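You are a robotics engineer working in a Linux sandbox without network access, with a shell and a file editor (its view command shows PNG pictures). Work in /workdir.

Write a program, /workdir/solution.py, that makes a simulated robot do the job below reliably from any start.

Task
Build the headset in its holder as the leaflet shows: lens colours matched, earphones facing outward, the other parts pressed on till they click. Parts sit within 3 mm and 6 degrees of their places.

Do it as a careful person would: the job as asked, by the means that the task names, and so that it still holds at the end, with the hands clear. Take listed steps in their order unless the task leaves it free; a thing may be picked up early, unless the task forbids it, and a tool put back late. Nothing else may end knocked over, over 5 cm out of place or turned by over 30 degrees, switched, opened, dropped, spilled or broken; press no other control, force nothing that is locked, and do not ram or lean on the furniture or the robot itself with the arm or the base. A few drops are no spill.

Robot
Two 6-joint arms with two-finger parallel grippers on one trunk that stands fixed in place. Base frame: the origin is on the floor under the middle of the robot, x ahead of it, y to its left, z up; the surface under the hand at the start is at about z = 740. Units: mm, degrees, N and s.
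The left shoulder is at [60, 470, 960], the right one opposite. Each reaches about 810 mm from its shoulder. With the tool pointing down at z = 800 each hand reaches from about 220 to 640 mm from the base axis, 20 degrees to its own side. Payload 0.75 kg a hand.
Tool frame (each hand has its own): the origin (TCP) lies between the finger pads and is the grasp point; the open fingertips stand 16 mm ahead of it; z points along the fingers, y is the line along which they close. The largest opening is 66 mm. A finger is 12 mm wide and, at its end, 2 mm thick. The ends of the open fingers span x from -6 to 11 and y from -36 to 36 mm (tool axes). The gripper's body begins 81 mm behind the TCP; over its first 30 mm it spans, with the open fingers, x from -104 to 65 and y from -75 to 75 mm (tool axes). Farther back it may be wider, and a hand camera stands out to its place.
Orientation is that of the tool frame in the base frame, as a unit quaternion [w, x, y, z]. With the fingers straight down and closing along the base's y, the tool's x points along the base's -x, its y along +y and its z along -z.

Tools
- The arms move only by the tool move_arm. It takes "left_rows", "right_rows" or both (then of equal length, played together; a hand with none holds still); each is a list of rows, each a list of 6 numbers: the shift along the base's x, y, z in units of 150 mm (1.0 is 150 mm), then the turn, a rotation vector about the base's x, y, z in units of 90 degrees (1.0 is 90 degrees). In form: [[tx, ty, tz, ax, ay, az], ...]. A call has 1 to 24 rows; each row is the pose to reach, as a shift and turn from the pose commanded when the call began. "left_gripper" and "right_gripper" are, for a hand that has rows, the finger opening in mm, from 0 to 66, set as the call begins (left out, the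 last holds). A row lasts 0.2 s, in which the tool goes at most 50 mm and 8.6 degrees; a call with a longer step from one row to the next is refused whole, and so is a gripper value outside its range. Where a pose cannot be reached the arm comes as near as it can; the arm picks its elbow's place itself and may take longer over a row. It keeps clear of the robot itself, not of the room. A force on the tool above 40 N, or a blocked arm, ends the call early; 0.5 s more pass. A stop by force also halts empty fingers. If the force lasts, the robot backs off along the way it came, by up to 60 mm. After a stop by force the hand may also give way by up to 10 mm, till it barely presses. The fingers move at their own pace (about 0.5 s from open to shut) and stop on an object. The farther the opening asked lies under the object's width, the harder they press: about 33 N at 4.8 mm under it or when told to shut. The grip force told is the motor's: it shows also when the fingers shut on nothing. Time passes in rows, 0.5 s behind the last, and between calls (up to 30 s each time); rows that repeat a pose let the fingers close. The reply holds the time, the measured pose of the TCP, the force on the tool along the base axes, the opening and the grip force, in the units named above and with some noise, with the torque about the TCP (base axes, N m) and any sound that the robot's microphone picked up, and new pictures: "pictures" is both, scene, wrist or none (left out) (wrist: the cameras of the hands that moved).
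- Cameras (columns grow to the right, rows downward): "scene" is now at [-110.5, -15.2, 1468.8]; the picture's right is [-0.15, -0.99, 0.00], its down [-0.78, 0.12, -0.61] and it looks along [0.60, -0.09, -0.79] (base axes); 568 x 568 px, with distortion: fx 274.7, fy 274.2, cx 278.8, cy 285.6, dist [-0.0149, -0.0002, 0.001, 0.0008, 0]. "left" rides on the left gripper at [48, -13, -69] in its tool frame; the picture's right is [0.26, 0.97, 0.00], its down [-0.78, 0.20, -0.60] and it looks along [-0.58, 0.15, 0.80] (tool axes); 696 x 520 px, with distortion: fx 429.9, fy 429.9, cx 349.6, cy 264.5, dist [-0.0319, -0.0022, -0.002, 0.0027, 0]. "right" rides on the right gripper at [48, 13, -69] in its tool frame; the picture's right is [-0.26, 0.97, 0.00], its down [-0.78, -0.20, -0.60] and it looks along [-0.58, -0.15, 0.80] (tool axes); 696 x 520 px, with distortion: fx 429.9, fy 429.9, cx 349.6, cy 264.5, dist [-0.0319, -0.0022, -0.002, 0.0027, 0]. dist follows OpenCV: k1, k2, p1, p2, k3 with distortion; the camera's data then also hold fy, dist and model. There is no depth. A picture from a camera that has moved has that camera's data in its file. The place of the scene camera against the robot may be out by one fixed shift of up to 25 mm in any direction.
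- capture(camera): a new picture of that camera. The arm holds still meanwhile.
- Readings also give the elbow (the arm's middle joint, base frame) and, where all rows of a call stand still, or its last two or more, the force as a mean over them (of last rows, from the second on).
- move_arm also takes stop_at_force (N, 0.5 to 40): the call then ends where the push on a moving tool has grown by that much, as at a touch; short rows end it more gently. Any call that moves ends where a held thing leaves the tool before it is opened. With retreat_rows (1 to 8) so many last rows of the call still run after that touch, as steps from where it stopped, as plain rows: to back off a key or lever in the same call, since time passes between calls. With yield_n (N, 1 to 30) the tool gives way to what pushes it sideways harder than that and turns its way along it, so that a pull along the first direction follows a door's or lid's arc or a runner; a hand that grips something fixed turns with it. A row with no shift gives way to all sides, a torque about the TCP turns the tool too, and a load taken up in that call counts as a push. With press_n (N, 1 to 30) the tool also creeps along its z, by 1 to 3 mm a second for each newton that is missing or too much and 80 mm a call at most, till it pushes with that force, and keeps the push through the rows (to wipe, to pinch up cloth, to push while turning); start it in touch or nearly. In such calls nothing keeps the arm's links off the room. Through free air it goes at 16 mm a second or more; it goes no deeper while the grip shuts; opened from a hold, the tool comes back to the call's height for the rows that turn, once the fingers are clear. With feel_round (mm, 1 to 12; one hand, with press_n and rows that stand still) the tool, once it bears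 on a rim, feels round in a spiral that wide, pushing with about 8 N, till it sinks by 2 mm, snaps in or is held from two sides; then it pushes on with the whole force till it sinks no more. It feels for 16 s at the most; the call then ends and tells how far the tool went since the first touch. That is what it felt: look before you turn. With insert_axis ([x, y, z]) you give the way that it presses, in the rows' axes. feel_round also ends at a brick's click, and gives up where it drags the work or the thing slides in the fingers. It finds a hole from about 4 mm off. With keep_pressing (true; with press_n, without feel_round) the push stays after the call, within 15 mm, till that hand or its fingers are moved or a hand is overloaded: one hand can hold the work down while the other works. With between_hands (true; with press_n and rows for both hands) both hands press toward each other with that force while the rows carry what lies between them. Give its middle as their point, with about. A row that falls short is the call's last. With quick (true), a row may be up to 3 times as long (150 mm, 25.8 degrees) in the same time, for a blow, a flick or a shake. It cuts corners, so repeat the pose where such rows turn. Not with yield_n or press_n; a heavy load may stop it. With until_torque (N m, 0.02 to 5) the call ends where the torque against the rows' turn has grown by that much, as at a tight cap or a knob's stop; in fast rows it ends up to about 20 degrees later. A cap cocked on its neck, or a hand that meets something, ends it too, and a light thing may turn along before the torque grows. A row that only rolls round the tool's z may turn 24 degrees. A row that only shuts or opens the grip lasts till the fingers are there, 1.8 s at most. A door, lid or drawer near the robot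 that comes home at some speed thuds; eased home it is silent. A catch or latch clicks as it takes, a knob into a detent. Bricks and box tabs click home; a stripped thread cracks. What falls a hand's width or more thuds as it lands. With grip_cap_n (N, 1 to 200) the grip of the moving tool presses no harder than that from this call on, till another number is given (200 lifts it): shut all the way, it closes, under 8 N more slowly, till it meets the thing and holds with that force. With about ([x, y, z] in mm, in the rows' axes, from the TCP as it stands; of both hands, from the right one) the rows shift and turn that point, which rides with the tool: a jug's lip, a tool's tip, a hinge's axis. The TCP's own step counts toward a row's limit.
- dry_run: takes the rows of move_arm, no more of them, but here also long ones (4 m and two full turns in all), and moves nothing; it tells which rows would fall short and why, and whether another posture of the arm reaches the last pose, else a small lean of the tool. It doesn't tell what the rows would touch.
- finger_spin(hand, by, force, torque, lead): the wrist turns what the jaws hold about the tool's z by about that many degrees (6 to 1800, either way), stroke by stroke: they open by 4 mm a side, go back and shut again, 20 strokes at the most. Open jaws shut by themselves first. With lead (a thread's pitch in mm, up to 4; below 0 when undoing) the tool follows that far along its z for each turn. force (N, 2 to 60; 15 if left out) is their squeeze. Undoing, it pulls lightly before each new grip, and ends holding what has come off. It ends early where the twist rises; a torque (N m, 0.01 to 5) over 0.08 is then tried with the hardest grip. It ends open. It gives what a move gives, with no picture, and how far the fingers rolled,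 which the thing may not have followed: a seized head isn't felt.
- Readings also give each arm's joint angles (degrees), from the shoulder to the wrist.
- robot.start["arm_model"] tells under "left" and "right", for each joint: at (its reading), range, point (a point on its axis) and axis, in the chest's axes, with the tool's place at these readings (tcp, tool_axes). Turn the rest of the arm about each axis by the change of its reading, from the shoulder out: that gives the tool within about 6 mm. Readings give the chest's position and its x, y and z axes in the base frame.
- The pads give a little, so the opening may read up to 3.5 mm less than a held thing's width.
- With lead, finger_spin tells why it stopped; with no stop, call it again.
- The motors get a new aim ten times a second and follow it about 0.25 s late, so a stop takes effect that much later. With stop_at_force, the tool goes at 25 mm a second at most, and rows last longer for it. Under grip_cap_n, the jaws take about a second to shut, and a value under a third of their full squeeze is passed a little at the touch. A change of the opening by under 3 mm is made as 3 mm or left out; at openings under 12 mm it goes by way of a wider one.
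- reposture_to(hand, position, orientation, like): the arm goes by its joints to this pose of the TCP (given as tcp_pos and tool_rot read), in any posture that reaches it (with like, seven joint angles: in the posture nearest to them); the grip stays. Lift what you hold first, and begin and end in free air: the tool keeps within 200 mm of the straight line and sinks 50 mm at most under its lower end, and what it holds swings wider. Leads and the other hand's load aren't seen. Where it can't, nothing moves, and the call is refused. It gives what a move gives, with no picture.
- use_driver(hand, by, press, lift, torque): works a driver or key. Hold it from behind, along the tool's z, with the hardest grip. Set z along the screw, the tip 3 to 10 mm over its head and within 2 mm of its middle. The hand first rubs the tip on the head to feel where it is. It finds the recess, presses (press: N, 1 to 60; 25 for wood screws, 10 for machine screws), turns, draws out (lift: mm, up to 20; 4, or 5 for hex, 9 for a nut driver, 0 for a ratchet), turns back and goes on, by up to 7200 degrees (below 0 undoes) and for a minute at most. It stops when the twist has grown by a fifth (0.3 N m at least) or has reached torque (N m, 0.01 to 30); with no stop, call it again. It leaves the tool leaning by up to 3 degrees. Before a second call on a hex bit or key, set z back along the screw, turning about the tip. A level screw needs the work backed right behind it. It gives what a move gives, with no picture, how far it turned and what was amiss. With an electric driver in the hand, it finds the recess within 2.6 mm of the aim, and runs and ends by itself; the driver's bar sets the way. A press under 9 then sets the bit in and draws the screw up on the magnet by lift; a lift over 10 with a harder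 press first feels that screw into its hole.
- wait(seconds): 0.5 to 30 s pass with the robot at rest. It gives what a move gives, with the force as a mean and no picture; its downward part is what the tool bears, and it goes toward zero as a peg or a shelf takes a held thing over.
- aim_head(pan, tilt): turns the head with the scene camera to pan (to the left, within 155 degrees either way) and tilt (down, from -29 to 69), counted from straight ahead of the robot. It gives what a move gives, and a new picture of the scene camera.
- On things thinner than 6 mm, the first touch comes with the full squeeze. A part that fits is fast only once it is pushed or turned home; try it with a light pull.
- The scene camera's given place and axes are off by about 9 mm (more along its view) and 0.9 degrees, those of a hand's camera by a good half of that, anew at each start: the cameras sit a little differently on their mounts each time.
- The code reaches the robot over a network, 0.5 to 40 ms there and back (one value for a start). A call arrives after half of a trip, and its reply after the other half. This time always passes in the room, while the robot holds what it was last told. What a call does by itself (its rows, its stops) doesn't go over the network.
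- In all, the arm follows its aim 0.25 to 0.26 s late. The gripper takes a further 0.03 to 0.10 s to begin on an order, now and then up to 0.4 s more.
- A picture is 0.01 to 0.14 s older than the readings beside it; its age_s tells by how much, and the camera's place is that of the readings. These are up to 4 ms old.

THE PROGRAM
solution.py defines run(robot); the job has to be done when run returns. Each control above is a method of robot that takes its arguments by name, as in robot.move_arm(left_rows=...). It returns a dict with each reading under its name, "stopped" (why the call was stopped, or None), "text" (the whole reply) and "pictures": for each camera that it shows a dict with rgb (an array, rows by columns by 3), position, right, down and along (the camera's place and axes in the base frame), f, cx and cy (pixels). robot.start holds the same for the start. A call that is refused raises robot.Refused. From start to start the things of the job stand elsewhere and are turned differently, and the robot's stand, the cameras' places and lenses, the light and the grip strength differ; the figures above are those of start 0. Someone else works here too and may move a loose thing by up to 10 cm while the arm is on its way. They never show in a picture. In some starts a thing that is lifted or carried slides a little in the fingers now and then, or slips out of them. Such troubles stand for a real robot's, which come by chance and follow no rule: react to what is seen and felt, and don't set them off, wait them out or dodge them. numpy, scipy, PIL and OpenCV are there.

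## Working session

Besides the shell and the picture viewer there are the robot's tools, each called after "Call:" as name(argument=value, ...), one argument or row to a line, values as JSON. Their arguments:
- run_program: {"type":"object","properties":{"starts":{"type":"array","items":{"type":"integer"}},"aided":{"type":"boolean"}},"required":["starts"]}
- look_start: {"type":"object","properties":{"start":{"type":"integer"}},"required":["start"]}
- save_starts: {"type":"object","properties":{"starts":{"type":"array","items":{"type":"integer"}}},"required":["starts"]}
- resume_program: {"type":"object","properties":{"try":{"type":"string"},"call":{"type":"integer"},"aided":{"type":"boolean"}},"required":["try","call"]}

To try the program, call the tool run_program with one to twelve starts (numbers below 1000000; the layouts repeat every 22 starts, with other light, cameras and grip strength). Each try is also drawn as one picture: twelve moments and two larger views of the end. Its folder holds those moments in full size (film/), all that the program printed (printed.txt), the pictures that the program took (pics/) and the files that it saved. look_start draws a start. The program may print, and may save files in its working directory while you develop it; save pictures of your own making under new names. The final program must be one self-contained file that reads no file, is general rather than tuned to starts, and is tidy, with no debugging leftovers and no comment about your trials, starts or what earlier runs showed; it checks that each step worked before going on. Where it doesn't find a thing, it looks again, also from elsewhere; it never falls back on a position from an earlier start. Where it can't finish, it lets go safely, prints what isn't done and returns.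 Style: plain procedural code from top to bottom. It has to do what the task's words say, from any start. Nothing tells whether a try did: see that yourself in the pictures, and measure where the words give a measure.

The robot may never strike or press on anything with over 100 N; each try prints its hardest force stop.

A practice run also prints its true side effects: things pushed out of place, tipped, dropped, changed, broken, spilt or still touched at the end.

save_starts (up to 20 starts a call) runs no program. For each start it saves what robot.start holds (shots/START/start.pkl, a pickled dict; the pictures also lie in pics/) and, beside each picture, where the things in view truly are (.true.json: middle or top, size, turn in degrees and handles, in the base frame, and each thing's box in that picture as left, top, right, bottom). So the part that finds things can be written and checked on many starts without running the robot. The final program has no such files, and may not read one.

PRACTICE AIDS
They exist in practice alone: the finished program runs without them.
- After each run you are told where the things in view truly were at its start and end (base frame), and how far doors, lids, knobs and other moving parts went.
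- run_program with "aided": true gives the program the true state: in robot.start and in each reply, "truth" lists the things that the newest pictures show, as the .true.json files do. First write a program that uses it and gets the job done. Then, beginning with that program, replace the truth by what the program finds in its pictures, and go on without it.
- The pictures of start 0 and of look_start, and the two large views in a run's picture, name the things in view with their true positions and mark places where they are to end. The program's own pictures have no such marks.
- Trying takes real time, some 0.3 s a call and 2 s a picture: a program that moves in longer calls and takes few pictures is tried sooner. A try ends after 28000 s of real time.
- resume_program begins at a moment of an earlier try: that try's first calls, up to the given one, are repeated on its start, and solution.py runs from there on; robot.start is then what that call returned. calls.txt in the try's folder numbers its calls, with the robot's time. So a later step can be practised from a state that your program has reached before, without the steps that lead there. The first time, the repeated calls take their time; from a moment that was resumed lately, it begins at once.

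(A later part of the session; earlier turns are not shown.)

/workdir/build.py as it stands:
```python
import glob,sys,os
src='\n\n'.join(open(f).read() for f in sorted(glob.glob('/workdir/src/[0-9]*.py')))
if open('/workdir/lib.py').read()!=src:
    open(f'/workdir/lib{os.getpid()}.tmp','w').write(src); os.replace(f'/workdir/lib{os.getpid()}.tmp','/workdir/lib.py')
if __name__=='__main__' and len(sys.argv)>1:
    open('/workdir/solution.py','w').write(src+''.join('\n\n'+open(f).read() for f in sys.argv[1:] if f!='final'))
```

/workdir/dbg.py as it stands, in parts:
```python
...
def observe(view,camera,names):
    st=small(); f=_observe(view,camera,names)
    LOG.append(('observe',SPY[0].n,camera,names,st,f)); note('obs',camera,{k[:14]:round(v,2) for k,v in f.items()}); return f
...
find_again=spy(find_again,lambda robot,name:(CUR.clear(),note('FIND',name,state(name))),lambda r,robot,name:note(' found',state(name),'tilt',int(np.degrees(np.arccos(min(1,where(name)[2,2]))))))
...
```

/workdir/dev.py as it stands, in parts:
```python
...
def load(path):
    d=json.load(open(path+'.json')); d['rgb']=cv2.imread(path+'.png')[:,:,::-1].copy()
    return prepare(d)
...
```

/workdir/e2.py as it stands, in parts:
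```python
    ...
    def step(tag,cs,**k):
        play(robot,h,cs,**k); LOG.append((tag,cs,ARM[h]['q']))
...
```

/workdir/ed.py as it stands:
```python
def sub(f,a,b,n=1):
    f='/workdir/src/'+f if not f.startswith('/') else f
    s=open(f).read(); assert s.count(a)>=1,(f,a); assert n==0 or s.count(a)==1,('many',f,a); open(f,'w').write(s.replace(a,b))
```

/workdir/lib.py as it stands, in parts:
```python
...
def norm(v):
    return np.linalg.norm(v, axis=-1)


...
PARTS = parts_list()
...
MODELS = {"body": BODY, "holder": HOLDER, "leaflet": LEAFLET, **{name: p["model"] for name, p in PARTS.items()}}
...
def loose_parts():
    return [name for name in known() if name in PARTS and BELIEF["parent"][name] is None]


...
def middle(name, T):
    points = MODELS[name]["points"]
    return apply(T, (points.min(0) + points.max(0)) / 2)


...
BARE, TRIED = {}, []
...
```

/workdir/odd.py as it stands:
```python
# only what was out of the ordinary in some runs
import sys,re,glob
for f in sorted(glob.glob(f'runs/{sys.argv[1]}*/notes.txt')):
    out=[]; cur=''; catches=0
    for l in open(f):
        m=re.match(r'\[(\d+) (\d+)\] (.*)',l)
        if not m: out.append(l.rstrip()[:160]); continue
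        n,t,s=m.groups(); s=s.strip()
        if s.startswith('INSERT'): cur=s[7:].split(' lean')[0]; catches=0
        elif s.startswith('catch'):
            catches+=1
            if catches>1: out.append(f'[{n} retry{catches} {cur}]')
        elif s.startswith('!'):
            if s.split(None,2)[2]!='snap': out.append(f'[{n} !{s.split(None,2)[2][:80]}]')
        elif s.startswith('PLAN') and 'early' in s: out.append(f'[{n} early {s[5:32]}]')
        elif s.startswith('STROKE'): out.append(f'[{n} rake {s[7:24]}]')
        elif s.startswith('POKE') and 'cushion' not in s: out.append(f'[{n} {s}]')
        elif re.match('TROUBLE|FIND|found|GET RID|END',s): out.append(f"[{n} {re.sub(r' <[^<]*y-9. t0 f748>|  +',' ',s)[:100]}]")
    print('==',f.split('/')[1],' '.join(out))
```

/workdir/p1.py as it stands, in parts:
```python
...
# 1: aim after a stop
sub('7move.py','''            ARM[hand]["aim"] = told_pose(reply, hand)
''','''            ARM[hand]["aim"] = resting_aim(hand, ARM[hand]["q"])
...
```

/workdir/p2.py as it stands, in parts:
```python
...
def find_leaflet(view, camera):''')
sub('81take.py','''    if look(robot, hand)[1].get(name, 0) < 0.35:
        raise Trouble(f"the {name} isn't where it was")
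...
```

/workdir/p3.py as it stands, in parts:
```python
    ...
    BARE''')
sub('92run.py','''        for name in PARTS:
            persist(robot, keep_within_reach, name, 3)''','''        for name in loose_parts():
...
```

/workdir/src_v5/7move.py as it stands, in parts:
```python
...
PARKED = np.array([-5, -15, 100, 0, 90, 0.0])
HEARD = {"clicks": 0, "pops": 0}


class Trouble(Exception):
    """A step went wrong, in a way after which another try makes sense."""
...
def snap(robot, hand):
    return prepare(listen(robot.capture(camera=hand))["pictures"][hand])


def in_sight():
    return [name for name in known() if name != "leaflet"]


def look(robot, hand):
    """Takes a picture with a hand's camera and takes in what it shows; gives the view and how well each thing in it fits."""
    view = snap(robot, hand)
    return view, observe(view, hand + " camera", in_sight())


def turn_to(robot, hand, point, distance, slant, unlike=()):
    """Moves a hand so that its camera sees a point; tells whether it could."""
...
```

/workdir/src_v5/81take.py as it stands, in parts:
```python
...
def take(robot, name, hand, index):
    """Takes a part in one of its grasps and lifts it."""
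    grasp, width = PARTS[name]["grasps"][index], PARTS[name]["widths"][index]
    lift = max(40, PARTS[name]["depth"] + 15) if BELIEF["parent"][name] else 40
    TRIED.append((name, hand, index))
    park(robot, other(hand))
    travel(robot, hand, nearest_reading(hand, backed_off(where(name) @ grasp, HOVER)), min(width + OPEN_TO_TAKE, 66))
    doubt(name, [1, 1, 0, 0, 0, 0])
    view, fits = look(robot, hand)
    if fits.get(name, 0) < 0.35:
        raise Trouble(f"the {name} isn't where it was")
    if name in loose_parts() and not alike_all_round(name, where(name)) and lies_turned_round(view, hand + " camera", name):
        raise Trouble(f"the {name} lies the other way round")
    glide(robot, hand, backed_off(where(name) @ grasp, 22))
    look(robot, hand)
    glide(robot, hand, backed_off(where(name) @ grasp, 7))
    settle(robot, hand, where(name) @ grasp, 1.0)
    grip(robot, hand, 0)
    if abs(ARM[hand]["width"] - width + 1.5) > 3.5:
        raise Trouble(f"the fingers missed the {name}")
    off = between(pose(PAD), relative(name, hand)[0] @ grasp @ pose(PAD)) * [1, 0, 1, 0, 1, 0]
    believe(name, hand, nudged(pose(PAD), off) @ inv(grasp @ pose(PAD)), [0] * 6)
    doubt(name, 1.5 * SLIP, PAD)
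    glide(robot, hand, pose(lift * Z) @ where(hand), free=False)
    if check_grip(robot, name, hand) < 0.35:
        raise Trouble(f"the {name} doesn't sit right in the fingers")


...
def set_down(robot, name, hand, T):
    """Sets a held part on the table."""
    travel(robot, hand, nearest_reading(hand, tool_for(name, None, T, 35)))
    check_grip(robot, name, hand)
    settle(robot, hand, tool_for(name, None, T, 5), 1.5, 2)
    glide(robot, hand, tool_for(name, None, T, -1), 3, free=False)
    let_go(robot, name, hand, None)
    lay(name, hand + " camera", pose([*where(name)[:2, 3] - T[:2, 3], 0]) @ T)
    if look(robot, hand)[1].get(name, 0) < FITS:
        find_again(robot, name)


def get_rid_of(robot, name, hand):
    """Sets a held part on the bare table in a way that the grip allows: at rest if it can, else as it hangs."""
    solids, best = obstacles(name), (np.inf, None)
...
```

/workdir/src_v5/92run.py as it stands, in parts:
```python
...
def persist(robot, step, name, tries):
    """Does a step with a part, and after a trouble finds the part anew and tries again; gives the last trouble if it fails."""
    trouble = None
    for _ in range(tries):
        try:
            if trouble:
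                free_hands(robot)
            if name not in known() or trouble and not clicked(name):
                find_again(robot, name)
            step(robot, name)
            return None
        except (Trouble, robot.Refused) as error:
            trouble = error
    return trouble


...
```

```bash
cd /workdir && cat > t_susp.py <<'E'
import sys
from dv import *
for run in sorted(glob.glob('runs/02[123]*')):
    run=run.split('/')[1]
    L=pickle.load(open(f'runs/{run}/log.pkl','rb'))
    last={}; seq={}
    for e in L:
        if e[0]=='call':
            for t in e[4].get('truth') or []: last.setdefault(t['name'],[]).append(np.array(t['centre']))
        if e[0]=='observe':
            par=e[4][0]['parent']
            for n,f in e[5].items():
                if n in PARTS and par.get(n,1) is None:
                    c=middle(n,e[4][0]['pose'][n]); tn='earphone' if 'earph' in n else n
                    d=min([norm(c-p) for p in last.get(tn,[])[-(4 if 'earph' in n else 1):]] or [-1])
                    seq.setdefault(n,[]).append((e[1],f,d))
    out=[]
    for n,s in seq.items():
        c=0
        for k,(i,f,d) in enumerate(s):
            c=c+1 if f<float(sys.argv[1]) else 0 if f>.5 else c
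            if c==2 and f<float(sys.argv[1]): out.append(f'{n}@{i} d{d:.0f} {[round(x[1],2) for x in s[max(0,k-2):k+4]]}')
    print(run,out)
E
OMP_NUM_THREADS=1 python3 t_susp.py 0.2
```

```text
021_start64 []
022_start66 []
022_start67 []
022_start69 []
022_start72 []
022_start73 []
022_start75 []
022_start78 ['nose guard@72 d58 [0.78, 0.06, 0.13, 0.79, 0.76, 0.7]']
022_start80 []
022_start81 []
022_start84 []
022_start85 ['head band@459 d5 [0.7, 0.17, 0.17, 0.69, 0.69, 0.67]']
022_start86 []
023_start101 ['head band@414 d7 [0.24, 0.18, 0.13, 0.77, 0.65, 0.61]']
023_start104 []
023_start105 ['face cushion@16 d50 [0.08, 0.02, 0.65, 0.65, 0.3]', 'face cushion@98 d42 [0.35, 0.07, 0.07, 0.08, 0.37, 0.41]']
023_start108 ['head band@62 d35 [0.66, 0.09, 0.05, 0.02, 0.0, 0.0]']
023_start109 []
023_start90 []
023_start92 ['left earphone@286 d77 [0.83, 0.04, 0.06, 0.02, 0.05, 0.0]']
023_start93 []
023_start95 ['head band@50 d3 [0.53, 0.08, 0.13, 0.8, 0.81, 0.81]', 'orange lens barrel@62 d58 [0.69, 0.05, 0.04, 0.04, 0.0, 0.06]']
023_start96 []
023_start98 []
023_start99 ['head band@49 d2 [0.56, 0.13, 0.01, 0.62, 0.53, 0.26]']
```

```bash
cd /workdir && python3 - <<'E'
from ed import sub
sub('81take.py','''    TRIED.append((name, hand, index))
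''','''    confirmed = name not in loose_parts() and any(entry[0] == name for entry in TRIED)
    TRIED.append((name, hand, index))
''')
sub('81take.py','''    if fits.get(name, 0) < 0.35:
        raise Trouble(f"the {name} isn't where it was")''','''    if fits.get(name, 0) < 0.35 and not confirmed:
        raise Trouble(f"the {name} isn't where it was")''')
sub('81take.py','''    """Takes a part in one of its grasps and lifts it."""''','''    """Takes a part in one of its grasps and lifts it.
    A part that has been looked for and found in its slot after all need not show well from where the hand comes."""''')
sub('7move.py','''    view = snap(robot, hand)
    return view, observe(view, hand + " camera", in_sight())''','''    view = snap(robot, hand)
    fits = observe(view, hand + " camera", in_sight())
    for name, fit in fits.items():
        MISSED[name] = 0 if fit > 0.5 else MISSED[name] + (fit < 0.2)
    return view, fits''')
sub('7move.py','''HEARD = {"clicks": 0, "pops": 0}
''','''HEARD = {"clicks": 0, "pops": 0}
MISSED = dict.fromkeys(MODELS, 0)
''')
sub('7move.py','''    """Takes a picture with a hand's camera and takes in what it shows; gives the view and how well each thing in it fits."""''','''    """Takes a picture with a hand's camera and takes in what it shows; gives the view and how well each thing in it fits.
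    Counts how often a thing hasn't shown where it should since it last did."""''')
sub('92run.py','''                find_again(robot, name)
            step(robot, name)''','''                find_again(robot, name)
            for stray in loose_parts():
                if MISSED[stray] > 1:
                    find_again(robot, stray)
            step(robot, name)''')
sub('92run.py','''    """Does a step with a part, and after a trouble finds the part anew and tries again; gives the last trouble if it fails."""''','''    """Does a step with a part, once all parts that seem to have been moved are found again.
    After a trouble, finds the part anew and tries again; gives the last trouble if it fails."""''')
E
python3 build.py dbg.py && python3 -c "import solution"
```

```text
(no output)
```

Call:
run_program(
  starts=[110,111,112,113,114,115,116,117,118,119,120,121],
)

```text
start 110: the program ran to its end; ended at 908 s after 562 calls; force stops 0; side effects: none; picture: runs/024_start110/film.png
truly, at the start (base frame, mm): earphone middle [572.0, -159.0, 758.0], turned 63.0 degrees; earphone middle [314.0, -343.0, 758.0], turned 162.0 degrees; nose guard middle [361.0, -223.0, 747.0], turned 111.0 degrees; blue lens barrel middle [518.0, 152.0, 753.0], turned 31.0 degrees; orange lens barrel middle [330.0, -45.0, 753.0], turned 179.0 degrees; blue lens ring middle [381.0, 232.0, 745.0], turned -108.0 degrees; orange lens ring middle [238.0, -53.0, 745.0], turned -36.0 degrees; face cushion middle [372.0, 78.0, 759.0], turned -161.0 degrees; strap arm middle [367.0, -293.0, 808.0], turned 0.0 degrees; strap arm middle [427.0, -293.0, 808.0], turned 0.0 degrees; head band middle [545.0, -463.0, 761.0], turned -12.0 degrees; strap dial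 middle [524.0, -277.0, 747.0], turned -167.0 degrees; headset body middle [447.0, -115.0, 777.0], turned -90.0 degrees
truly, at the end (base frame, mm): earphone middle [447.0, -23.0, 856.0], turned 90.0 degrees; earphone middle [446.0, -208.0, 856.0], turned -90.0 degrees; nose guard middle [413.0, -115.0, 800.0], turned 90.0 degrees; blue lens barrel middle [450.0, -83.0, 801.0], turned 60.0 degrees; orange lens barrel middle [449.0, -147.0, 801.0], turned -178.0 degrees; blue lens ring middle [450.0, -83.0, 814.0], turned 88.0 degrees; orange lens ring middle [449.0, -147.0, 814.0], turned -37.0 degrees; face cushion middle [447.0, -115.0, 807.0], turned -90.0 degrees; strap arm middle [447.0, -28.0, 852.0], turned 90.0 degrees; strap arm middle [446.0, -202.0, 852.0], turned 90.0 degrees; head band middle [447.0, -115.0, 943.0], turned 90.0 degrees; strap dial middle [447.0, -115.0, 985.0], turned -61.0 degrees; short divider middle [507.0, -680.0, 766.0], turned -90.0 degrees; short divider middle [547.0, -680.0, 766.0], turned -90.0 degrees; long divider middle [587.0, -680.0, 766.0], turned -90.0 degrees

start 111: the program ran to its end; ended at 861 s after 545 calls; force stops 0; side effects: none; picture: runs/024_start111/film.png
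truly, at the start (base frame, mm): earphone middle [364.0, -168.0, 758.0], turned 169.0 degrees; earphone middle [342.0, 148.0, 758.0], turned 103.0 degrees; nose guard middle [649.0, 144.0, 747.0], turned 149.0 degrees; blue lens barrel middle [368.0, 400.0, 753.0], turned -13.0 degrees; orange lens barrel middle [348.0, 210.0, 753.0], turned 101.0 degrees; blue lens ring middle [698.0, 312.0, 745.0], turned 62.0 degrees; orange lens ring middle [414.0, 70.0, 745.0], turned -116.0 degrees; face cushion middle [505.0, 315.0, 759.0], turned 23.0 degrees; strap arm middle [467.0, -93.0, 808.0], turned 0.0 degrees; strap arm middle [527.0, -93.0, 808.0], turned 0.0 degrees; head band middle [608.0, -265.0, 761.0], turned -107.0 degrees; strap dial middle [380.0, -72.0, 747.0], turned 125.0 degrees; headset body middle [547.0, 85.0, 777.0], turned -90.0 degrees
truly, at the end (base frame, mm): earphone middle [547.0, 178.0, 856.0], turned 91.0 degrees; earphone middle [547.0, -7.0, 856.0], turned -92.0 degrees; nose guard middle [513.0, 85.0, 800.0], turned -90.0 degrees; blue lens barrel middle [550.0, 117.0, 801.0], turned 91.0 degrees; orange lens barrel middle [550.0, 53.0, 801.0], turned 161.0 degrees; blue lens ring middle [550.0, 117.0, 814.0], turned 31.0 degrees; orange lens ring middle [550.0, 53.0, 814.0], turned -161.0 degrees; face cushion middle [547.0, 85.0, 807.0], turned -90.0 degrees; strap arm middle [548.0, 172.0, 852.0], turned 91.0 degrees; strap arm middle [547.0, -2.0, 852.0], turned -92.0 degrees; head band middle [547.0, 85.0, 943.0], turned 90.0 degrees; strap dial middle [547.0, 85.0, 985.0], turned 109.0 degrees; short divider middle [607.0, -480.0, 766.0], turned -90.0 degrees; short divider middle [647.0, -480.0, 766.0], turned -90.0 degrees

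start 112: the program ran to its end; ended at 703 s after 463 calls; force stops 0; side effects: none; picture: runs/024_start112/film.png
truly, at the start (base frame, mm): earphone middle [448.0, -373.0, 758.0], turned 10.0 degrees; earphone middle [337.0, -417.0, 758.0], turned -110.0 degrees; nose guard middle [394.0, -74.0, 747.0], turned -19.0 degrees; blue lens barrel middle [364.0, -5.0, 753.0], turned -45.0 degrees; orange lens barrel middle [290.0, 25.0, 753.0], turned -110.0 degrees; blue lens ring middle [381.0, -135.0, 745.0], turned -68.0 degrees; orange lens ring middle [293.0, -44.0, 745.0], turned -86.0 degrees; face cushion middle [595.0, 156.0, 759.0], turned 32.0 degrees; strap arm middle [417.0, -293.0, 808.0], turned 0.0 degrees; strap arm middle [477.0, -293.0, 808.0], turned 0.0 degrees; head band middle [534.0, -424.0, 761.0], turned 98.0 degrees; strap dial middle [311.0, -270.0, 747.0], turned 61.0 degrees; headset body middle [497.0, -115.0, 777.0], turned -90.0 degrees; short divider middle [557.0, -680.0, 766.0], turned -90.0 degrees; short divider middle [597.0, -680.0, 766.0], turned -90.0 degrees; leaflet middle [765.0, -249.0, 873.0], turned -74.0 degrees
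truly, at the end (base frame, mm): earphone middle [496.0, -23.0, 856.0], turned 89.0 degrees; earphone middle [496.0, -208.0, 856.0], turned -90.0 degrees; nose guard middle [462.0, -116.0, 800.0], turned 90.0 degrees; blue lens barrel middle [499.0, -84.0, 801.0], turned -59.0 degrees; orange lens barrel middle [499.0, -148.0, 801.0], turned -139.0 degrees; blue lens ring middle [499.0, -84.0, 814.0], turned -100.0 degrees; orange lens ring middle [499.0, -148.0, 814.0], turned 77.0 degrees; face cushion middle [496.0, -116.0, 807.0], turned -90.0 degrees; strap arm middle [496.0, -29.0, 852.0], turned -91.0 degrees; strap arm middle [496.0, -203.0, 852.0], turned 90.0 degrees; head band middle [496.0, -116.0, 943.0], turned 90.0 degrees; strap dial middle [496.0, -116.0, 985.0], turned -75.0 degrees; short divider middle [557.0, -680.0, 766.0], turned -90.0 degrees; short divider middle [597.0, -680.0, 766.0], turned -90.0 degrees

start 113: the program ran to its end; ended at 891 s after 532 calls; force stops 0; side effects: none; picture: runs/024_start113/film.png
truly, at the start (base frame, mm): earphone middle [616.0, -141.0, 758.0], turned -154.0 degrees; earphone middle [323.0, -117.0, 758.0], turned 77.0 degrees; nose guard middle [632.0, -208.0, 747.0], turned -161.0 degrees; blue lens barrel middle [309.0, 89.0, 753.0], turned 43.0 degrees; orange lens barrel middle [533.0, 85.0, 753.0], turned 12.0 degrees; blue lens ring middle [615.0, -41.0, 745.0], turned 24.0 degrees; orange lens ring middle [331.0, -295.0, 745.0], turned 78.0 degrees; face cushion middle [510.0, 209.0, 759.0], turned 160.0 degrees; strap arm middle [417.0, -243.0, 808.0], turned 0.0 degrees; strap arm middle [477.0, -243.0, 808.0], turned 0.0 degrees; head band middle [631.0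, -355.0, 761.0], turned 44.0 degrees; strap dial middle [362.0, -188.0, 747.0], turned 95.0 degrees; headset body middle [497.0, -65.0, 777.0], turned -90.0 degrees
truly, at the end (base frame, mm): earphone middle [496.0, 27.0, 856.0], turned 88.0 degrees; earphone middle [496.0, -158.0, 856.0], turned -90.0 degrees; nose guard middle [462.0, -66.0, 800.0], turned -90.0 degrees; blue lens barrel middle [499.0, -34.0, 801.0], turned 14.0 degrees; orange lens barrel middle [499.0, -98.0, 801.0], turned -33.0 degrees; blue lens ring middle [499.0, -34.0, 814.0], turned -14.0 degrees; orange lens ring middle [499.0, -98.0, 814.0], turned -161.0 degrees; face cushion middle [496.0, -66.0, 807.0], turned -90.0 degrees; strap arm middle [496.0, 21.0, 852.0], turned -92.0 degrees; strap arm middle [496.0, -153.0, 852.0], turned 90.0 degrees; head band middle [496.0, -66.0, 943.0], turned 90.0 degrees; strap dial middle [496.0, -66.0, 985.0], turned 171.0 degrees; short divider middle [557.0, -630.0, 766.0], turned -90.0 degrees; short divider middle [597.0, -630.0, 766.0], turned -90.0 degrees

start 114: the program ran to its end; ended at 971 s after 611 calls; force stops 0; side effects: none; picture: runs/024_start114/film.png
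truly, at the start (base frame, mm): earphone middle [459.0, -203.0, 758.0], turned -137.0 degrees; earphone middle [479.0, 60.0, 758.0], turned 92.0 degrees; nose guard middle [575.0, -241.0, 747.0], turned 4.0 degrees; blue lens barrel middle [500.0, 329.0, 753.0], turned 164.0 degrees; orange lens barrel middle [406.0, 184.0, 753.0], turned 154.0 degrees; blue lens ring middle [396.0, -156.0, 745.0], turned 179.0 degrees; orange lens ring middle [398.0, 107.0, 745.0], turned -27.0 degrees; face cushion middle [624.0, 271.0, 759.0], turned -114.0 degrees; strap arm middle [517.0, -143.0, 808.0], turned 0.0 degrees; strap arm middle [577.0, -143.0, 808.0], turned 0.0 degrees; head band middle [740.0, -205.0, 761.0], turned 124.0 degrees; strap dial middle [622.0, -100.0, 747.0], turned 129.0 degrees; blue tea caddy middle [662.0, -925.0, 770.0], turned -90.0 degrees; tea chest middle [736.0, -765.0, 761.0], turned -90.0 degrees; headset body middle [597.0, 35.0, 777.0], turned -90.0 degrees; black tea caddy middle [662.0, -1000.0, 770.0], turned -90.0 degrees
truly, at the end (base frame, mm): earphone middle [596.0, 128.0, 856.0], turned 89.0 degrees; earphone middle [597.0, -57.0, 856.0], turned -90.0 degrees; nose guard middle [562.0, 35.0, 800.0], turned 90.0 degrees; blue lens barrel middle [599.0, 67.0, 801.0], turned 44.0 degrees; orange lens barrel middle [600.0, 3.0, 801.0], turned 76.0 degrees; blue lens ring middle [599.0, 67.0, 814.0], turned -120.0 degrees; orange lens ring middle [599.0, 3.0, 814.0], turned -116.0 degrees; face cushion middle [596.0, 35.0, 807.0], turned -90.0 degrees; strap arm middle [596.0, 122.0, 852.0], turned -91.0 degrees; head band middle [596.0, 35.0, 943.0], turned 90.0 degrees; strap dial middle [596.0, 35.0, 985.0], turned 130.0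 degrees; short divider middle [657.0, -530.0, 766.0], turned -90.0 degrees

start 115: the program ran to its end; ended at 684 s after 437 calls; force stops 0; side effects: none; picture: runs/024_start115/film.png
truly, at the start (base frame, mm): earphone middle [375.0, -43.0, 758.0], turned 154.0 degrees; earphone middle [367.0, -173.0, 758.0], turned -44.0 degrees; nose guard middle [307.0, -122.0, 747.0], turned -11.0 degrees; blue lens barrel middle [370.0, 371.0, 753.0], turned -30.0 degrees; orange lens barrel middle [347.0, 32.0, 753.0], turned -158.0 degrees; blue lens ring middle [291.0, 147.0, 745.0], turned 145.0 degrees; orange lens ring middle [381.0, 109.0, 745.0], turned -156.0 degrees; face cushion middle [416.0, 259.0, 759.0], turned 169.0 degrees; strap arm middle [417.0, -143.0, 808.0], turned 0.0 degrees; strap arm middle [477.0, -143.0, 808.0], turned 0.0 degrees; head band middle [567.0, -194.0, 761.0], turned -92.0 degrees; strap dial middle [300.0, -193.0, 747.0], turned -138.0 degrees; headset body middle [497.0, 35.0, 777.0], turned -90.0 degrees
truly, at the end (base frame, mm): earphone middle [496.0, -58.0, 856.0], turned -90.0 degrees; earphone middle [496.0, 127.0, 856.0], turned 91.0 degrees; nose guard middle [462.0, 35.0, 800.0], turned -90.0 degrees; blue lens barrel middle [499.0, 67.0, 801.0], turned 89.0 degrees; orange lens barrel middle [499.0, 3.0, 801.0], turned 157.0 degrees; blue lens ring middle [499.0, 67.0, 814.0], turned -64.0 degrees; orange lens ring middle [499.0, 3.0, 814.0], turned 129.0 degrees; face cushion middle [496.0, 35.0, 807.0], turned -90.0 degrees; strap arm middle [496.0, 122.0, 852.0], turned 91.0 degrees; strap arm middle [496.0, -52.0, 852.0], turned -90.0 degrees; head band middle [496.0, 35.0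, 943.0], turned 90.0 degrees; strap dial middle [496.0, 35.0, 985.0], turned 103.0 degrees; short divider middle [557.0, -530.0, 766.0], turned -90.0 degrees; short divider middle [597.0, -530.0, 766.0], turned -90.0 degrees; long divider middle [637.0, -530.0, 766.0], turned -90.0 degrees

start 116: the program ran to its end; ended at 705 s after 457 calls; force stops 0; side effects: none; picture: runs/024_start116/film.png
truly, at the start (base frame, mm): earphone middle [396.0, -14.0, 758.0], turned 17.0 degrees; earphone middle [378.0, -83.0, 758.0], turned -7.0 degrees; nose guard middle [438.0, 194.0, 747.0], turned -6.0 degrees; blue lens barrel middle [435.0, 361.0, 753.0], turned 45.0 degrees; orange lens barrel middle [352.0, 289.0, 753.0], turned -88.0 degrees; blue lens ring middle [413.0, 83.0, 745.0], turned -162.0 degrees; orange lens ring middle [374.0, 201.0, 745.0], turned 158.0 degrees; face cushion middle [570.0, 281.0, 759.0], turned -60.0 degrees; strap arm middle [467.0, -143.0, 808.0], turned 0.0 degrees; strap arm middle [527.0, -143.0, 808.0], turned 0.0 degrees; head band middle [577.0, -282.0, 761.0], turned 37.0 degrees; strap dial middle [628.0, -113.0, 747.0], turned -55.0 degrees; headset body middle [547.0, 35.0, 777.0], turned -90.0 degrees
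truly, at the end (base frame, mm): earphone middle [546.0, -57.0, 856.0], turned -90.0 degrees; earphone middle [547.0, 128.0, 856.0], turned 91.0 degrees; nose guard middle [512.0, 36.0, 800.0], turned -90.0 degrees; blue lens barrel middle [550.0, 68.0, 801.0], turned 90.0 degrees; orange lens barrel middle [549.0, 4.0, 801.0], turned 61.0 degrees; blue lens ring middle [550.0, 68.0, 814.0], turned -133.0 degrees; orange lens ring middle [549.0, 4.0, 814.0], turned 12.0 degrees; face cushion middle [546.0, 36.0, 807.0], turned -90.0 degrees; strap arm middle [547.0, 123.0, 852.0], turned 91.0 degrees; strap arm middle [546.0, -51.0, 852.0], turned -90.0 degrees; head band middle [546.0, 36.0, 943.0], turned 90.0 degrees; strap dial middle [546.0, 36.0, 985.0], turned -114.0 degrees; short divider middle [607.0, -530.0, 766.0], turned -90.0 degrees; short divider middle [647.0, -530.0, 766.0], turned -90.0 degrees

start 117: the program ran to its end; ended at 727 s after 476 calls; force stops 0; side effects: none; picture: runs/024_start117/film.png
truly, at the start (base frame, mm): earphone middle [487.0, 213.0, 758.0], turned 115.0 degrees; earphone middle [545.0, -126.0, 758.0], turned -57.0 degrees; nose guard middle [384.0, 11.0, 747.0], turned 24.0 degrees; blue lens barrel middle [462.0, 322.0, 753.0], turned -82.0 degrees; orange lens barrel middle [316.0, 203.0, 753.0], turned -82.0 degrees; blue lens ring middle [299.0, 78.0, 745.0], turned 178.0 degrees; orange lens ring middle [383.0, 133.0, 745.0], turned -100.0 degrees; face cushion middle [669.0, 261.0, 759.0], turned 90.0 degrees; strap arm middle [417.0, -143.0, 808.0], turned 0.0 degrees; strap arm middle [477.0, -143.0, 808.0], turned 0.0 degrees; head band middle [443.0, -255.0, 761.0], turned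 129.0 degrees; strap dial middle [364.0, -51.0, 747.0], turned -88.0 degrees; headset body middle [497.0, 35.0, 777.0], turned -90.0 degrees; leaflet middle [701.0, -71.0, 873.0], turned -96.0 degrees
truly, at the end (base frame, mm): earphone middle [495.0, 128.0, 856.0], turned 91.0 degrees; earphone middle [496.0, -57.0, 856.0], turned -90.0 degrees; nose guard middle [462.0, 35.0, 800.0], turned -90.0 degrees; blue lens barrel middle [499.0, 67.0, 801.0], turned 38.0 degrees; orange lens barrel middle [499.0, 3.0, 801.0], turned -156.0 degrees; blue lens ring middle [499.0, 67.0, 814.0], turned 149.0 degrees; orange lens ring middle [499.0, 3.0, 814.0], turned -37.0 degrees; face cushion middle [496.0, 35.0, 807.0], turned -90.0 degrees; strap arm middle [496.0, 122.0, 852.0], turned 91.0 degrees; strap arm middle [496.0, -52.0, 852.0], turned -90.0 degrees; head band middle [496.0, 35.0, 943.0], turned 90.0 degrees; strap dial middle [496.0, 35.0, 985.0], turned -103.0 degrees; short divider middle [557.0, -530.0, 766.0], turned -90.0 degrees; short divider middle [597.0, -530.0, 766.0], turned -90.0 degrees; long divider middle [637.0, -530.0, 766.0], turned -90.0 degrees

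start 118: the program ran to its end; ended at 784 s after 514 calls; force stops 0; side effects: none; picture: runs/024_start118/film.png
truly, at the start (base frame, mm): earphone middle [349.0, -229.0, 758.0], turned -9.0 degrees; earphone middle [409.0, -308.0, 758.0], turned 124.0 degrees; nose guard middle [387.0, -143.0, 749.0], turned 97.0 degrees; blue lens barrel middle [350.0, 351.0, 753.0], turned -160.0 degrees; orange lens barrel middle [358.0, 147.0, 753.0], turned -57.0 degrees; blue lens ring middle [371.0, 45.0, 745.0], turned -147.0 degrees; orange lens ring middle [284.0, -77.0, 745.0], turned 127.0 degrees; face cushion middle [493.0, 306.0, 759.0], turned 180.0 degrees; strap arm middle [417.0, -143.0, 808.0], turned 0.0 degrees; strap arm middle [477.0, -143.0, 808.0], turned 0.0 degrees; head band middle [639.0, -188.0, 761.0], turned -9.0 degrees; strap dial middle [548.0, 191.0, 747.0], turned -105.0 degrees; headset body middle [497.0, 35.0, 777.0], turned -90.0 degrees
truly, at the end (base frame, mm): earphone middle [496.0, 127.0, 856.0], turned 91.0 degrees; earphone middle [496.0, -58.0, 856.0], turned -89.0 degrees; nose guard middle [462.0, 35.0, 800.0], turned 89.0 degrees; blue lens barrel middle [499.0, 67.0, 801.0], turned -40.0 degrees; orange lens barrel middle [499.0, 3.0, 801.0], turned 2.0 degrees; blue lens ring middle [499.0, 67.0, 814.0], turned -178.0 degrees; orange lens ring middle [499.0, 3.0, 814.0], turned -178.0 degrees; face cushion middle [496.0, 35.0, 807.0], turned -90.0 degrees; strap arm middle [496.0, 122.0, 852.0], turned 91.0 degrees; strap arm middle [496.0, -52.0, 852.0], turned -89.0 degrees; head band middle [496.0, 35.0, 943.0], turned 90.0 degrees; strap dial middle [496.0, 35.0, 985.0], turned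 -44.0 degrees; short divider middle [555.0, -547.0, 766.0], turned -90.0 degrees; short divider middle [597.0, -530.0, 766.0], turned -90.0 degrees; long divider middle [637.0, -530.0, 766.0], turned -90.0 degrees

start 119: the program ran to its end; ended at 744 s after 472 calls; force stops 0; side effects: none; picture: runs/024_start119/film.png
truly, at the start (base frame, mm): earphone middle [581.0, -110.0, 758.0], turned -99.0 degrees; earphone middle [282.0, -225.0, 758.0], turned -76.0 degrees; nose guard middle [372.0, -56.0, 747.0], turned 25.0 degrees; blue lens barrel middle [375.0, 152.0, 753.0], turned -132.0 degrees; orange lens barrel middle [320.0, 66.0, 753.0], turned 40.0 degrees; blue lens ring middle [352.0, 318.0, 745.0], turned -15.0 degrees; orange lens ring middle [624.0, 100.0, 745.0], turned 168.0 degrees; face cushion middle [515.0, 281.0, 759.0], turned 79.0 degrees; strap arm middle [417.0, -143.0, 808.0], turned 0.0 degrees; strap arm middle [477.0, -143.0, 808.0], turned 0.0 degrees; head band middle [468.0, -287.0, 761.0], turned -177.0 degrees; strap dial middle [305.0, 214.0, 747.0], turned -117.0 degrees; headset body middle [497.0, 35.0, 777.0], turned -90.0 degrees
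truly, at the end (base frame, mm): earphone middle [496.0, 128.0, 856.0], turned 91.0 degrees; earphone middle [496.0, -57.0, 856.0], turned -90.0 degrees; nose guard middle [462.0, 35.0, 800.0], turned 89.0 degrees; blue lens barrel middle [499.0, 67.0, 801.0], turned 165.0 degrees; orange lens barrel middle [499.0, 3.0, 801.0], turned 90.0 degrees; blue lens ring middle [499.0, 67.0, 814.0], turned 61.0 degrees; orange lens ring middle [499.0, 3.0, 814.0], turned -178.0 degrees; face cushion middle [496.0, 35.0, 807.0], turned -90.0 degrees; strap arm middle [496.0, 122.0, 852.0], turned 91.0 degrees; strap arm middle [496.0, -52.0, 852.0], turned -90.0 degrees; head band middle [496.0, 35.0, 943.0], turned 90.0 degrees; strap dial middle [496.0, 35.0, 985.0], turned 108.0 degrees; short divider middle [557.0, -530.0, 766.0], turned -90.0 degrees; short divider middle [597.0, -530.0, 766.0], turned -90.0 degrees; long divider middle [637.0, -530.0, 766.0], turned -90.0 degrees

start 120: the program ran to its end; ended at 811 s after 531 calls; force stops 0; side effects: none; picture: runs/024_start120/film.png
truly, at the start (base frame, mm): earphone middle [458.0, 27.0, 758.0], turned -21.0 degrees; earphone middle [327.0, -302.0, 758.0], turned -73.0 degrees; nose guard middle [272.0, 119.0, 747.0], turned 102.0 degrees; blue lens barrel middle [396.0, 172.0, 753.0], turned 23.0 degrees; orange lens barrel middle [580.0, 46.0, 753.0], turned 39.0 degrees; blue lens ring middle [367.0, -176.0, 745.0], turned 99.0 degrees; orange lens ring middle [338.0, 43.0, 745.0], turned -105.0 degrees; face cushion middle [538.0, 157.0, 759.0], turned 169.0 degrees; strap arm middle [417.0, -293.0, 808.0], turned 0.0 degrees; strap arm middle [477.0, -293.0, 808.0],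 turned 0.0 degrees; head band middle [660.0, -370.0, 761.0], turned -22.0 degrees; strap dial middle [475.0, -375.0, 747.0], turned -58.0 degrees; headset body middle [497.0, -115.0, 777.0], turned -90.0 degrees; leaflet middle [756.0, -50.0, 873.0], turned -91.0 degrees
truly, at the end (base frame, mm): earphone middle [496.0, -208.0, 856.0], turned -90.0 degrees; earphone middle [497.0, -23.0, 856.0], turned 90.0 degrees; nose guard middle [462.0, -115.0, 800.0], turned 90.0 degrees; blue lens barrel middle [500.0, -84.0, 801.0], turned 84.0 degrees; orange lens barrel middle [499.0, -148.0, 801.0], turned -156.0 degrees; blue lens ring middle [500.0, -84.0, 814.0], turned 99.0 degrees; orange lens ring middle [499.0, -148.0, 814.0], turned -75.0 degrees; face cushion middle [496.0, -116.0, 807.0], turned -90.0 degrees; strap arm middle [497.0, -29.0, 852.0], turned -90.0 degrees; strap arm middle [496.0, -203.0, 852.0], turned 90.0 degrees; head band middle [496.0, -116.0, 943.0], turned 90.0 degrees; strap dial middle [496.0, -116.0, 985.0], turned 34.0 degrees; short divider middle [557.0, -680.0, 766.0], turned -90.0 degrees; short divider middle [597.0, -680.0, 766.0], turned -90.0 degrees

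start 121: the program ran to its end; ended at 767 s after 471 calls; force stops 0; side effects: none; picture: runs/024_start121/film.png
truly, at the start (base frame, mm): earphone middle [395.0, -248.0, 758.0], turned 98.0 degrees; earphone middle [517.0, -380.0, 758.0], turned -38.0 degrees; nose guard middle [596.0, -279.0, 747.0], turned 130.0 degrees; blue lens barrel middle [413.0, 196.0, 753.0], turned 50.0 degrees; orange lens barrel middle [421.0, -167.0, 753.0], turned -112.0 degrees; blue lens ring middle [348.0, 98.0, 745.0], turned -122.0 degrees; orange lens ring middle [359.0, -79.0, 745.0], turned 168.0 degrees; face cushion middle [573.0, 111.0, 759.0], turned 59.0 degrees; strap arm middle [467.0, -293.0, 808.0], turned 0.0 degrees; strap arm middle [527.0, -293.0, 808.0], turned 0.0 degrees; head band middle [662.0, -465.0, 761.0], turned -110.0 degrees; strap dial middle [435.0, 87.0, 747.0], turned -116.0 degrees; headset body middle [547.0, -115.0, 777.0], turned -90.0 degrees
truly, at the end (base frame, mm): earphone middle [547.0, -208.0, 856.0], turned -89.0 degrees; earphone middle [546.0, -22.0, 856.0], turned 90.0 degrees; nose guard middle [512.0, -115.0, 800.0], turned 89.0 degrees; blue lens barrel middle [549.0, -83.0, 801.0], turned -114.0 degrees; orange lens barrel middle [549.0, -147.0, 801.0], turned -67.0 degrees; blue lens ring middle [549.0, -83.0, 814.0], turned -105.0 degrees; orange lens ring middle [549.0, -147.0, 814.0], turned -138.0 degrees; face cushion middle [546.0, -115.0, 807.0], turned -90.0 degrees; strap arm middle [546.0, -28.0, 852.0], turned -90.0 degrees; strap arm middle [546.0, -202.0, 852.0], turned 90.0 degrees; head band middle [546.0, -115.0, 943.0], turned 90.0 degrees; strap dial middle [546.0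, -115.0, 985.0], turned -175.0 degrees
```

```bash
cd /workdir && python3 odd.py 024 | cut -c1-1200; cat runs/024_start1*/printed.txt | head -20; grep -E "PLAN|TAKE|STROKE|FIND|PUT" runs/024_start118/notes.txt | cut -c1-160
```

```text
== 024_start110 [54 FIND strap dial unknown] [120 TROUBLE the strap dial isn't to be seen] [120 FIND nose guard [ 513. -276. 747.]] [131 found [ 357. -224. 747.] tilt 89] [131 early left earphone 3.84 right 18] [311 TROUBLE the fingers missed the orange lens ring] [315 FIND orange lens ring [233. -53. 745.]] [319 found [ 287. -116. 745.] tilt 0] [527 FIND strap dial unknown] [532 found [ 520. -275. 747.] tilt 0] [562 END {'clicks': 10, 'pops': 0}]
== 024_start111 [41 rake nose guard (np.fl] [77 FIND nose guard [654. 211. 747.]] [81 found [648. 211. 747.] tilt 89] [545 END {'clicks': 10, 'pops': 0}]
== 024_start112 [463 END {'clicks': 10, 'pops': 0}]
== 024_start113 [39 rake blue lens ring (n] [71 FIND blue lens ring [ 656. -105. 745.]] [75 found [ 657. -105. 745.] tilt 0] [75 early left earphone 5.6 right 177] [77 TROUBLE the left earphone isn't where it was] [81 FIND left earphone [ 622. -142. 758.]] [85 found [ 603. -119. 758.] tilt 0] [85 early left earphone 8.77 right 17] [532 END {'clicks': 10, 'pops': 0}]
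== 024_start114 [262 TROUBLE the left strap arm isn't where it was] [266 FIND left strap arm [ 515. -142. 808.]] [270 found [ 515. -142. 808.] tilt 0] [281 TROUBLE the left strap arm doesn't sit right in the fingers] [299 FIND left strap arm [ 515. -141. 808.]] [303 found [ 508. -141. 808.] tilt 7] [494 !stopped in row 4 (right hand): the held thing left the tool; the commanded pose ] [494 TROUBLE the right arm stopped: stopped in row 4 (right hand): the held thing left the tool; the comm] [498 FIND head band [ 714. -219. 826.]] [502 found [ 732. -206. 761.] tilt 82] [502 FIND head band [ 732. -206. 761.]] [506 found [ 732. -205. 761.] tilt 82] [611 END {'clicks': 10, 'pops': 0}]
== 024_start115 [437 END {'clicks': 10, 'pops': 0}]
== 024_start116 [39 early strap dial 13.1 right 2025 ] [457 END {'clicks': 10, 'pops': 0}]
== 024_start117 [476 END {'clicks': 10, 'pops': 0}]
== 024_start118 [57 FIND nose guard [ 500. -238. 747.]] [61 found [ 497. -240. 747.] tilt 89] [63 TROUBLE the nose guard isn't where it was] [67 FIND nose guard [ 497. -240. 747.]] [71 found [ 499. -239. 747.] tilt 89] [78 TROUBLE the fingers missed the nose guard] [82 FIND nose guard [ 499. -239. 747.]] [88 found [ 586. -265. 747.] tilt 89] [514 END {'clicks': 10, 'pops': 0}]
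== 024_start119 [41 early left earphone 4.55 right 11] [472 END {'clicks': 10, 'pops': 0}]
== 024_start120 [391 retry2 left earphone right] [409 TROUBLE the right earphone isn't where it was] [413 FIND right earphone [464. 29. 758.]] [417 found [437. 71. 758.] tilt 0] [531 END {'clicks': 10, 'pops': 0}]
== 024_start121 [471 END {'clicks': 10, 'pops': 0}]
[41 75] PLAN nose guard 11.34 right 646 None [ 500. -228.  747.] 
[41 75] TAKE nose guard right 646 lean 20
[57 98] FIND nose guard [ 500. -238.  747.]  
[61 103] PLAN nose guard 7.16 right 389 None [320.  90. 740.] 
[61 103] TAKE nose guard right 389 lean 37
[67 112] FIND nose guard [ 497. -240.  747.]  
[71 118] PLAN nose guard 9.31 right 288 None [ 500. -228.  747.] 
[71 118] TAKE nose guard right 288 lean 0
[82 131] FIND nose guard [ 499. -239.  747.]  
[88 145] PLAN nose guard 9.41 right 431 None [ 500. -228.  747.] 
[88 145] TAKE nose guard right 431 lean 7
[107 168] PLAN nose guard 6.84 right 390 None [380. -30. 740.] 
[107 168] TAKE nose guard right 390 lean 45
[127 194] PLAN nose guard 2.1 left 14 body [-34.   0.  48.] 
[127 194] TAKE nose guard left 14 lean 15
[156 235] PLAN blue lens barrel 1.18 left 878 body [ 3. 32. 48.] 
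[156 235] TAKE blue lens barrel left 878 lean 14
[186 278] PLAN orange lens barrel 2.36 left 1137 body [  3. -32.  48.] 
[186 278] TAKE orange lens barrel left 1137 lean 22
[215 323] PLAN blue lens ring 2.29 left 1642 body [ 3. 32. 68.] 
[215 323] TAKE blue lens ring left 1642 lean 14
[247 366] PLAN orange lens ring 3.12 left 2288 body [  3. -32.  68.] 
[247 366] TAKE orange lens ring left 2288 lean 30
[276 408] PLAN face cushion 3.35 left 758 body [ 0.  0. 48.] 
[276 408] TAKE face cushion left 758 lean 14
[315 468] PLAN left strap arm 3.79 left 282 body [ 0. 87. 48.] 
[315 468] TAKE left strap arm left 282 lean 45
[344 514] PLAN right strap arm 1.53 right 15 body [  0. -87.  48.] 
[344 514] TAKE right strap arm right 15 lean 22
[377 566] PLAN left earphone 2.82 right 12 None [290. -66. 740.] 
[377 566] TAKE left earphone right 12 lean 0
[394 592] PLAN left earphone 0.82 left 110 body [ 0. 87. 98.] 
[394 592] TAKE left earphone left 110 lean 15
[421 631] PLAN right earphone 1.64 right 112 body [  0. -87.  98.] 
[421 631] TAKE right earphone right 112 lean 30
[448 674] PLAN head band 4.53 right 124 body [  0.   0. 160.] 
[448 674] TAKE head band right 124 lean 30
[482 725] PLAN strap dial 2.96 left 1240 body [  0.   0. 238.] 
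[482 725] TAKE strap dial left 1240 lean 29
```

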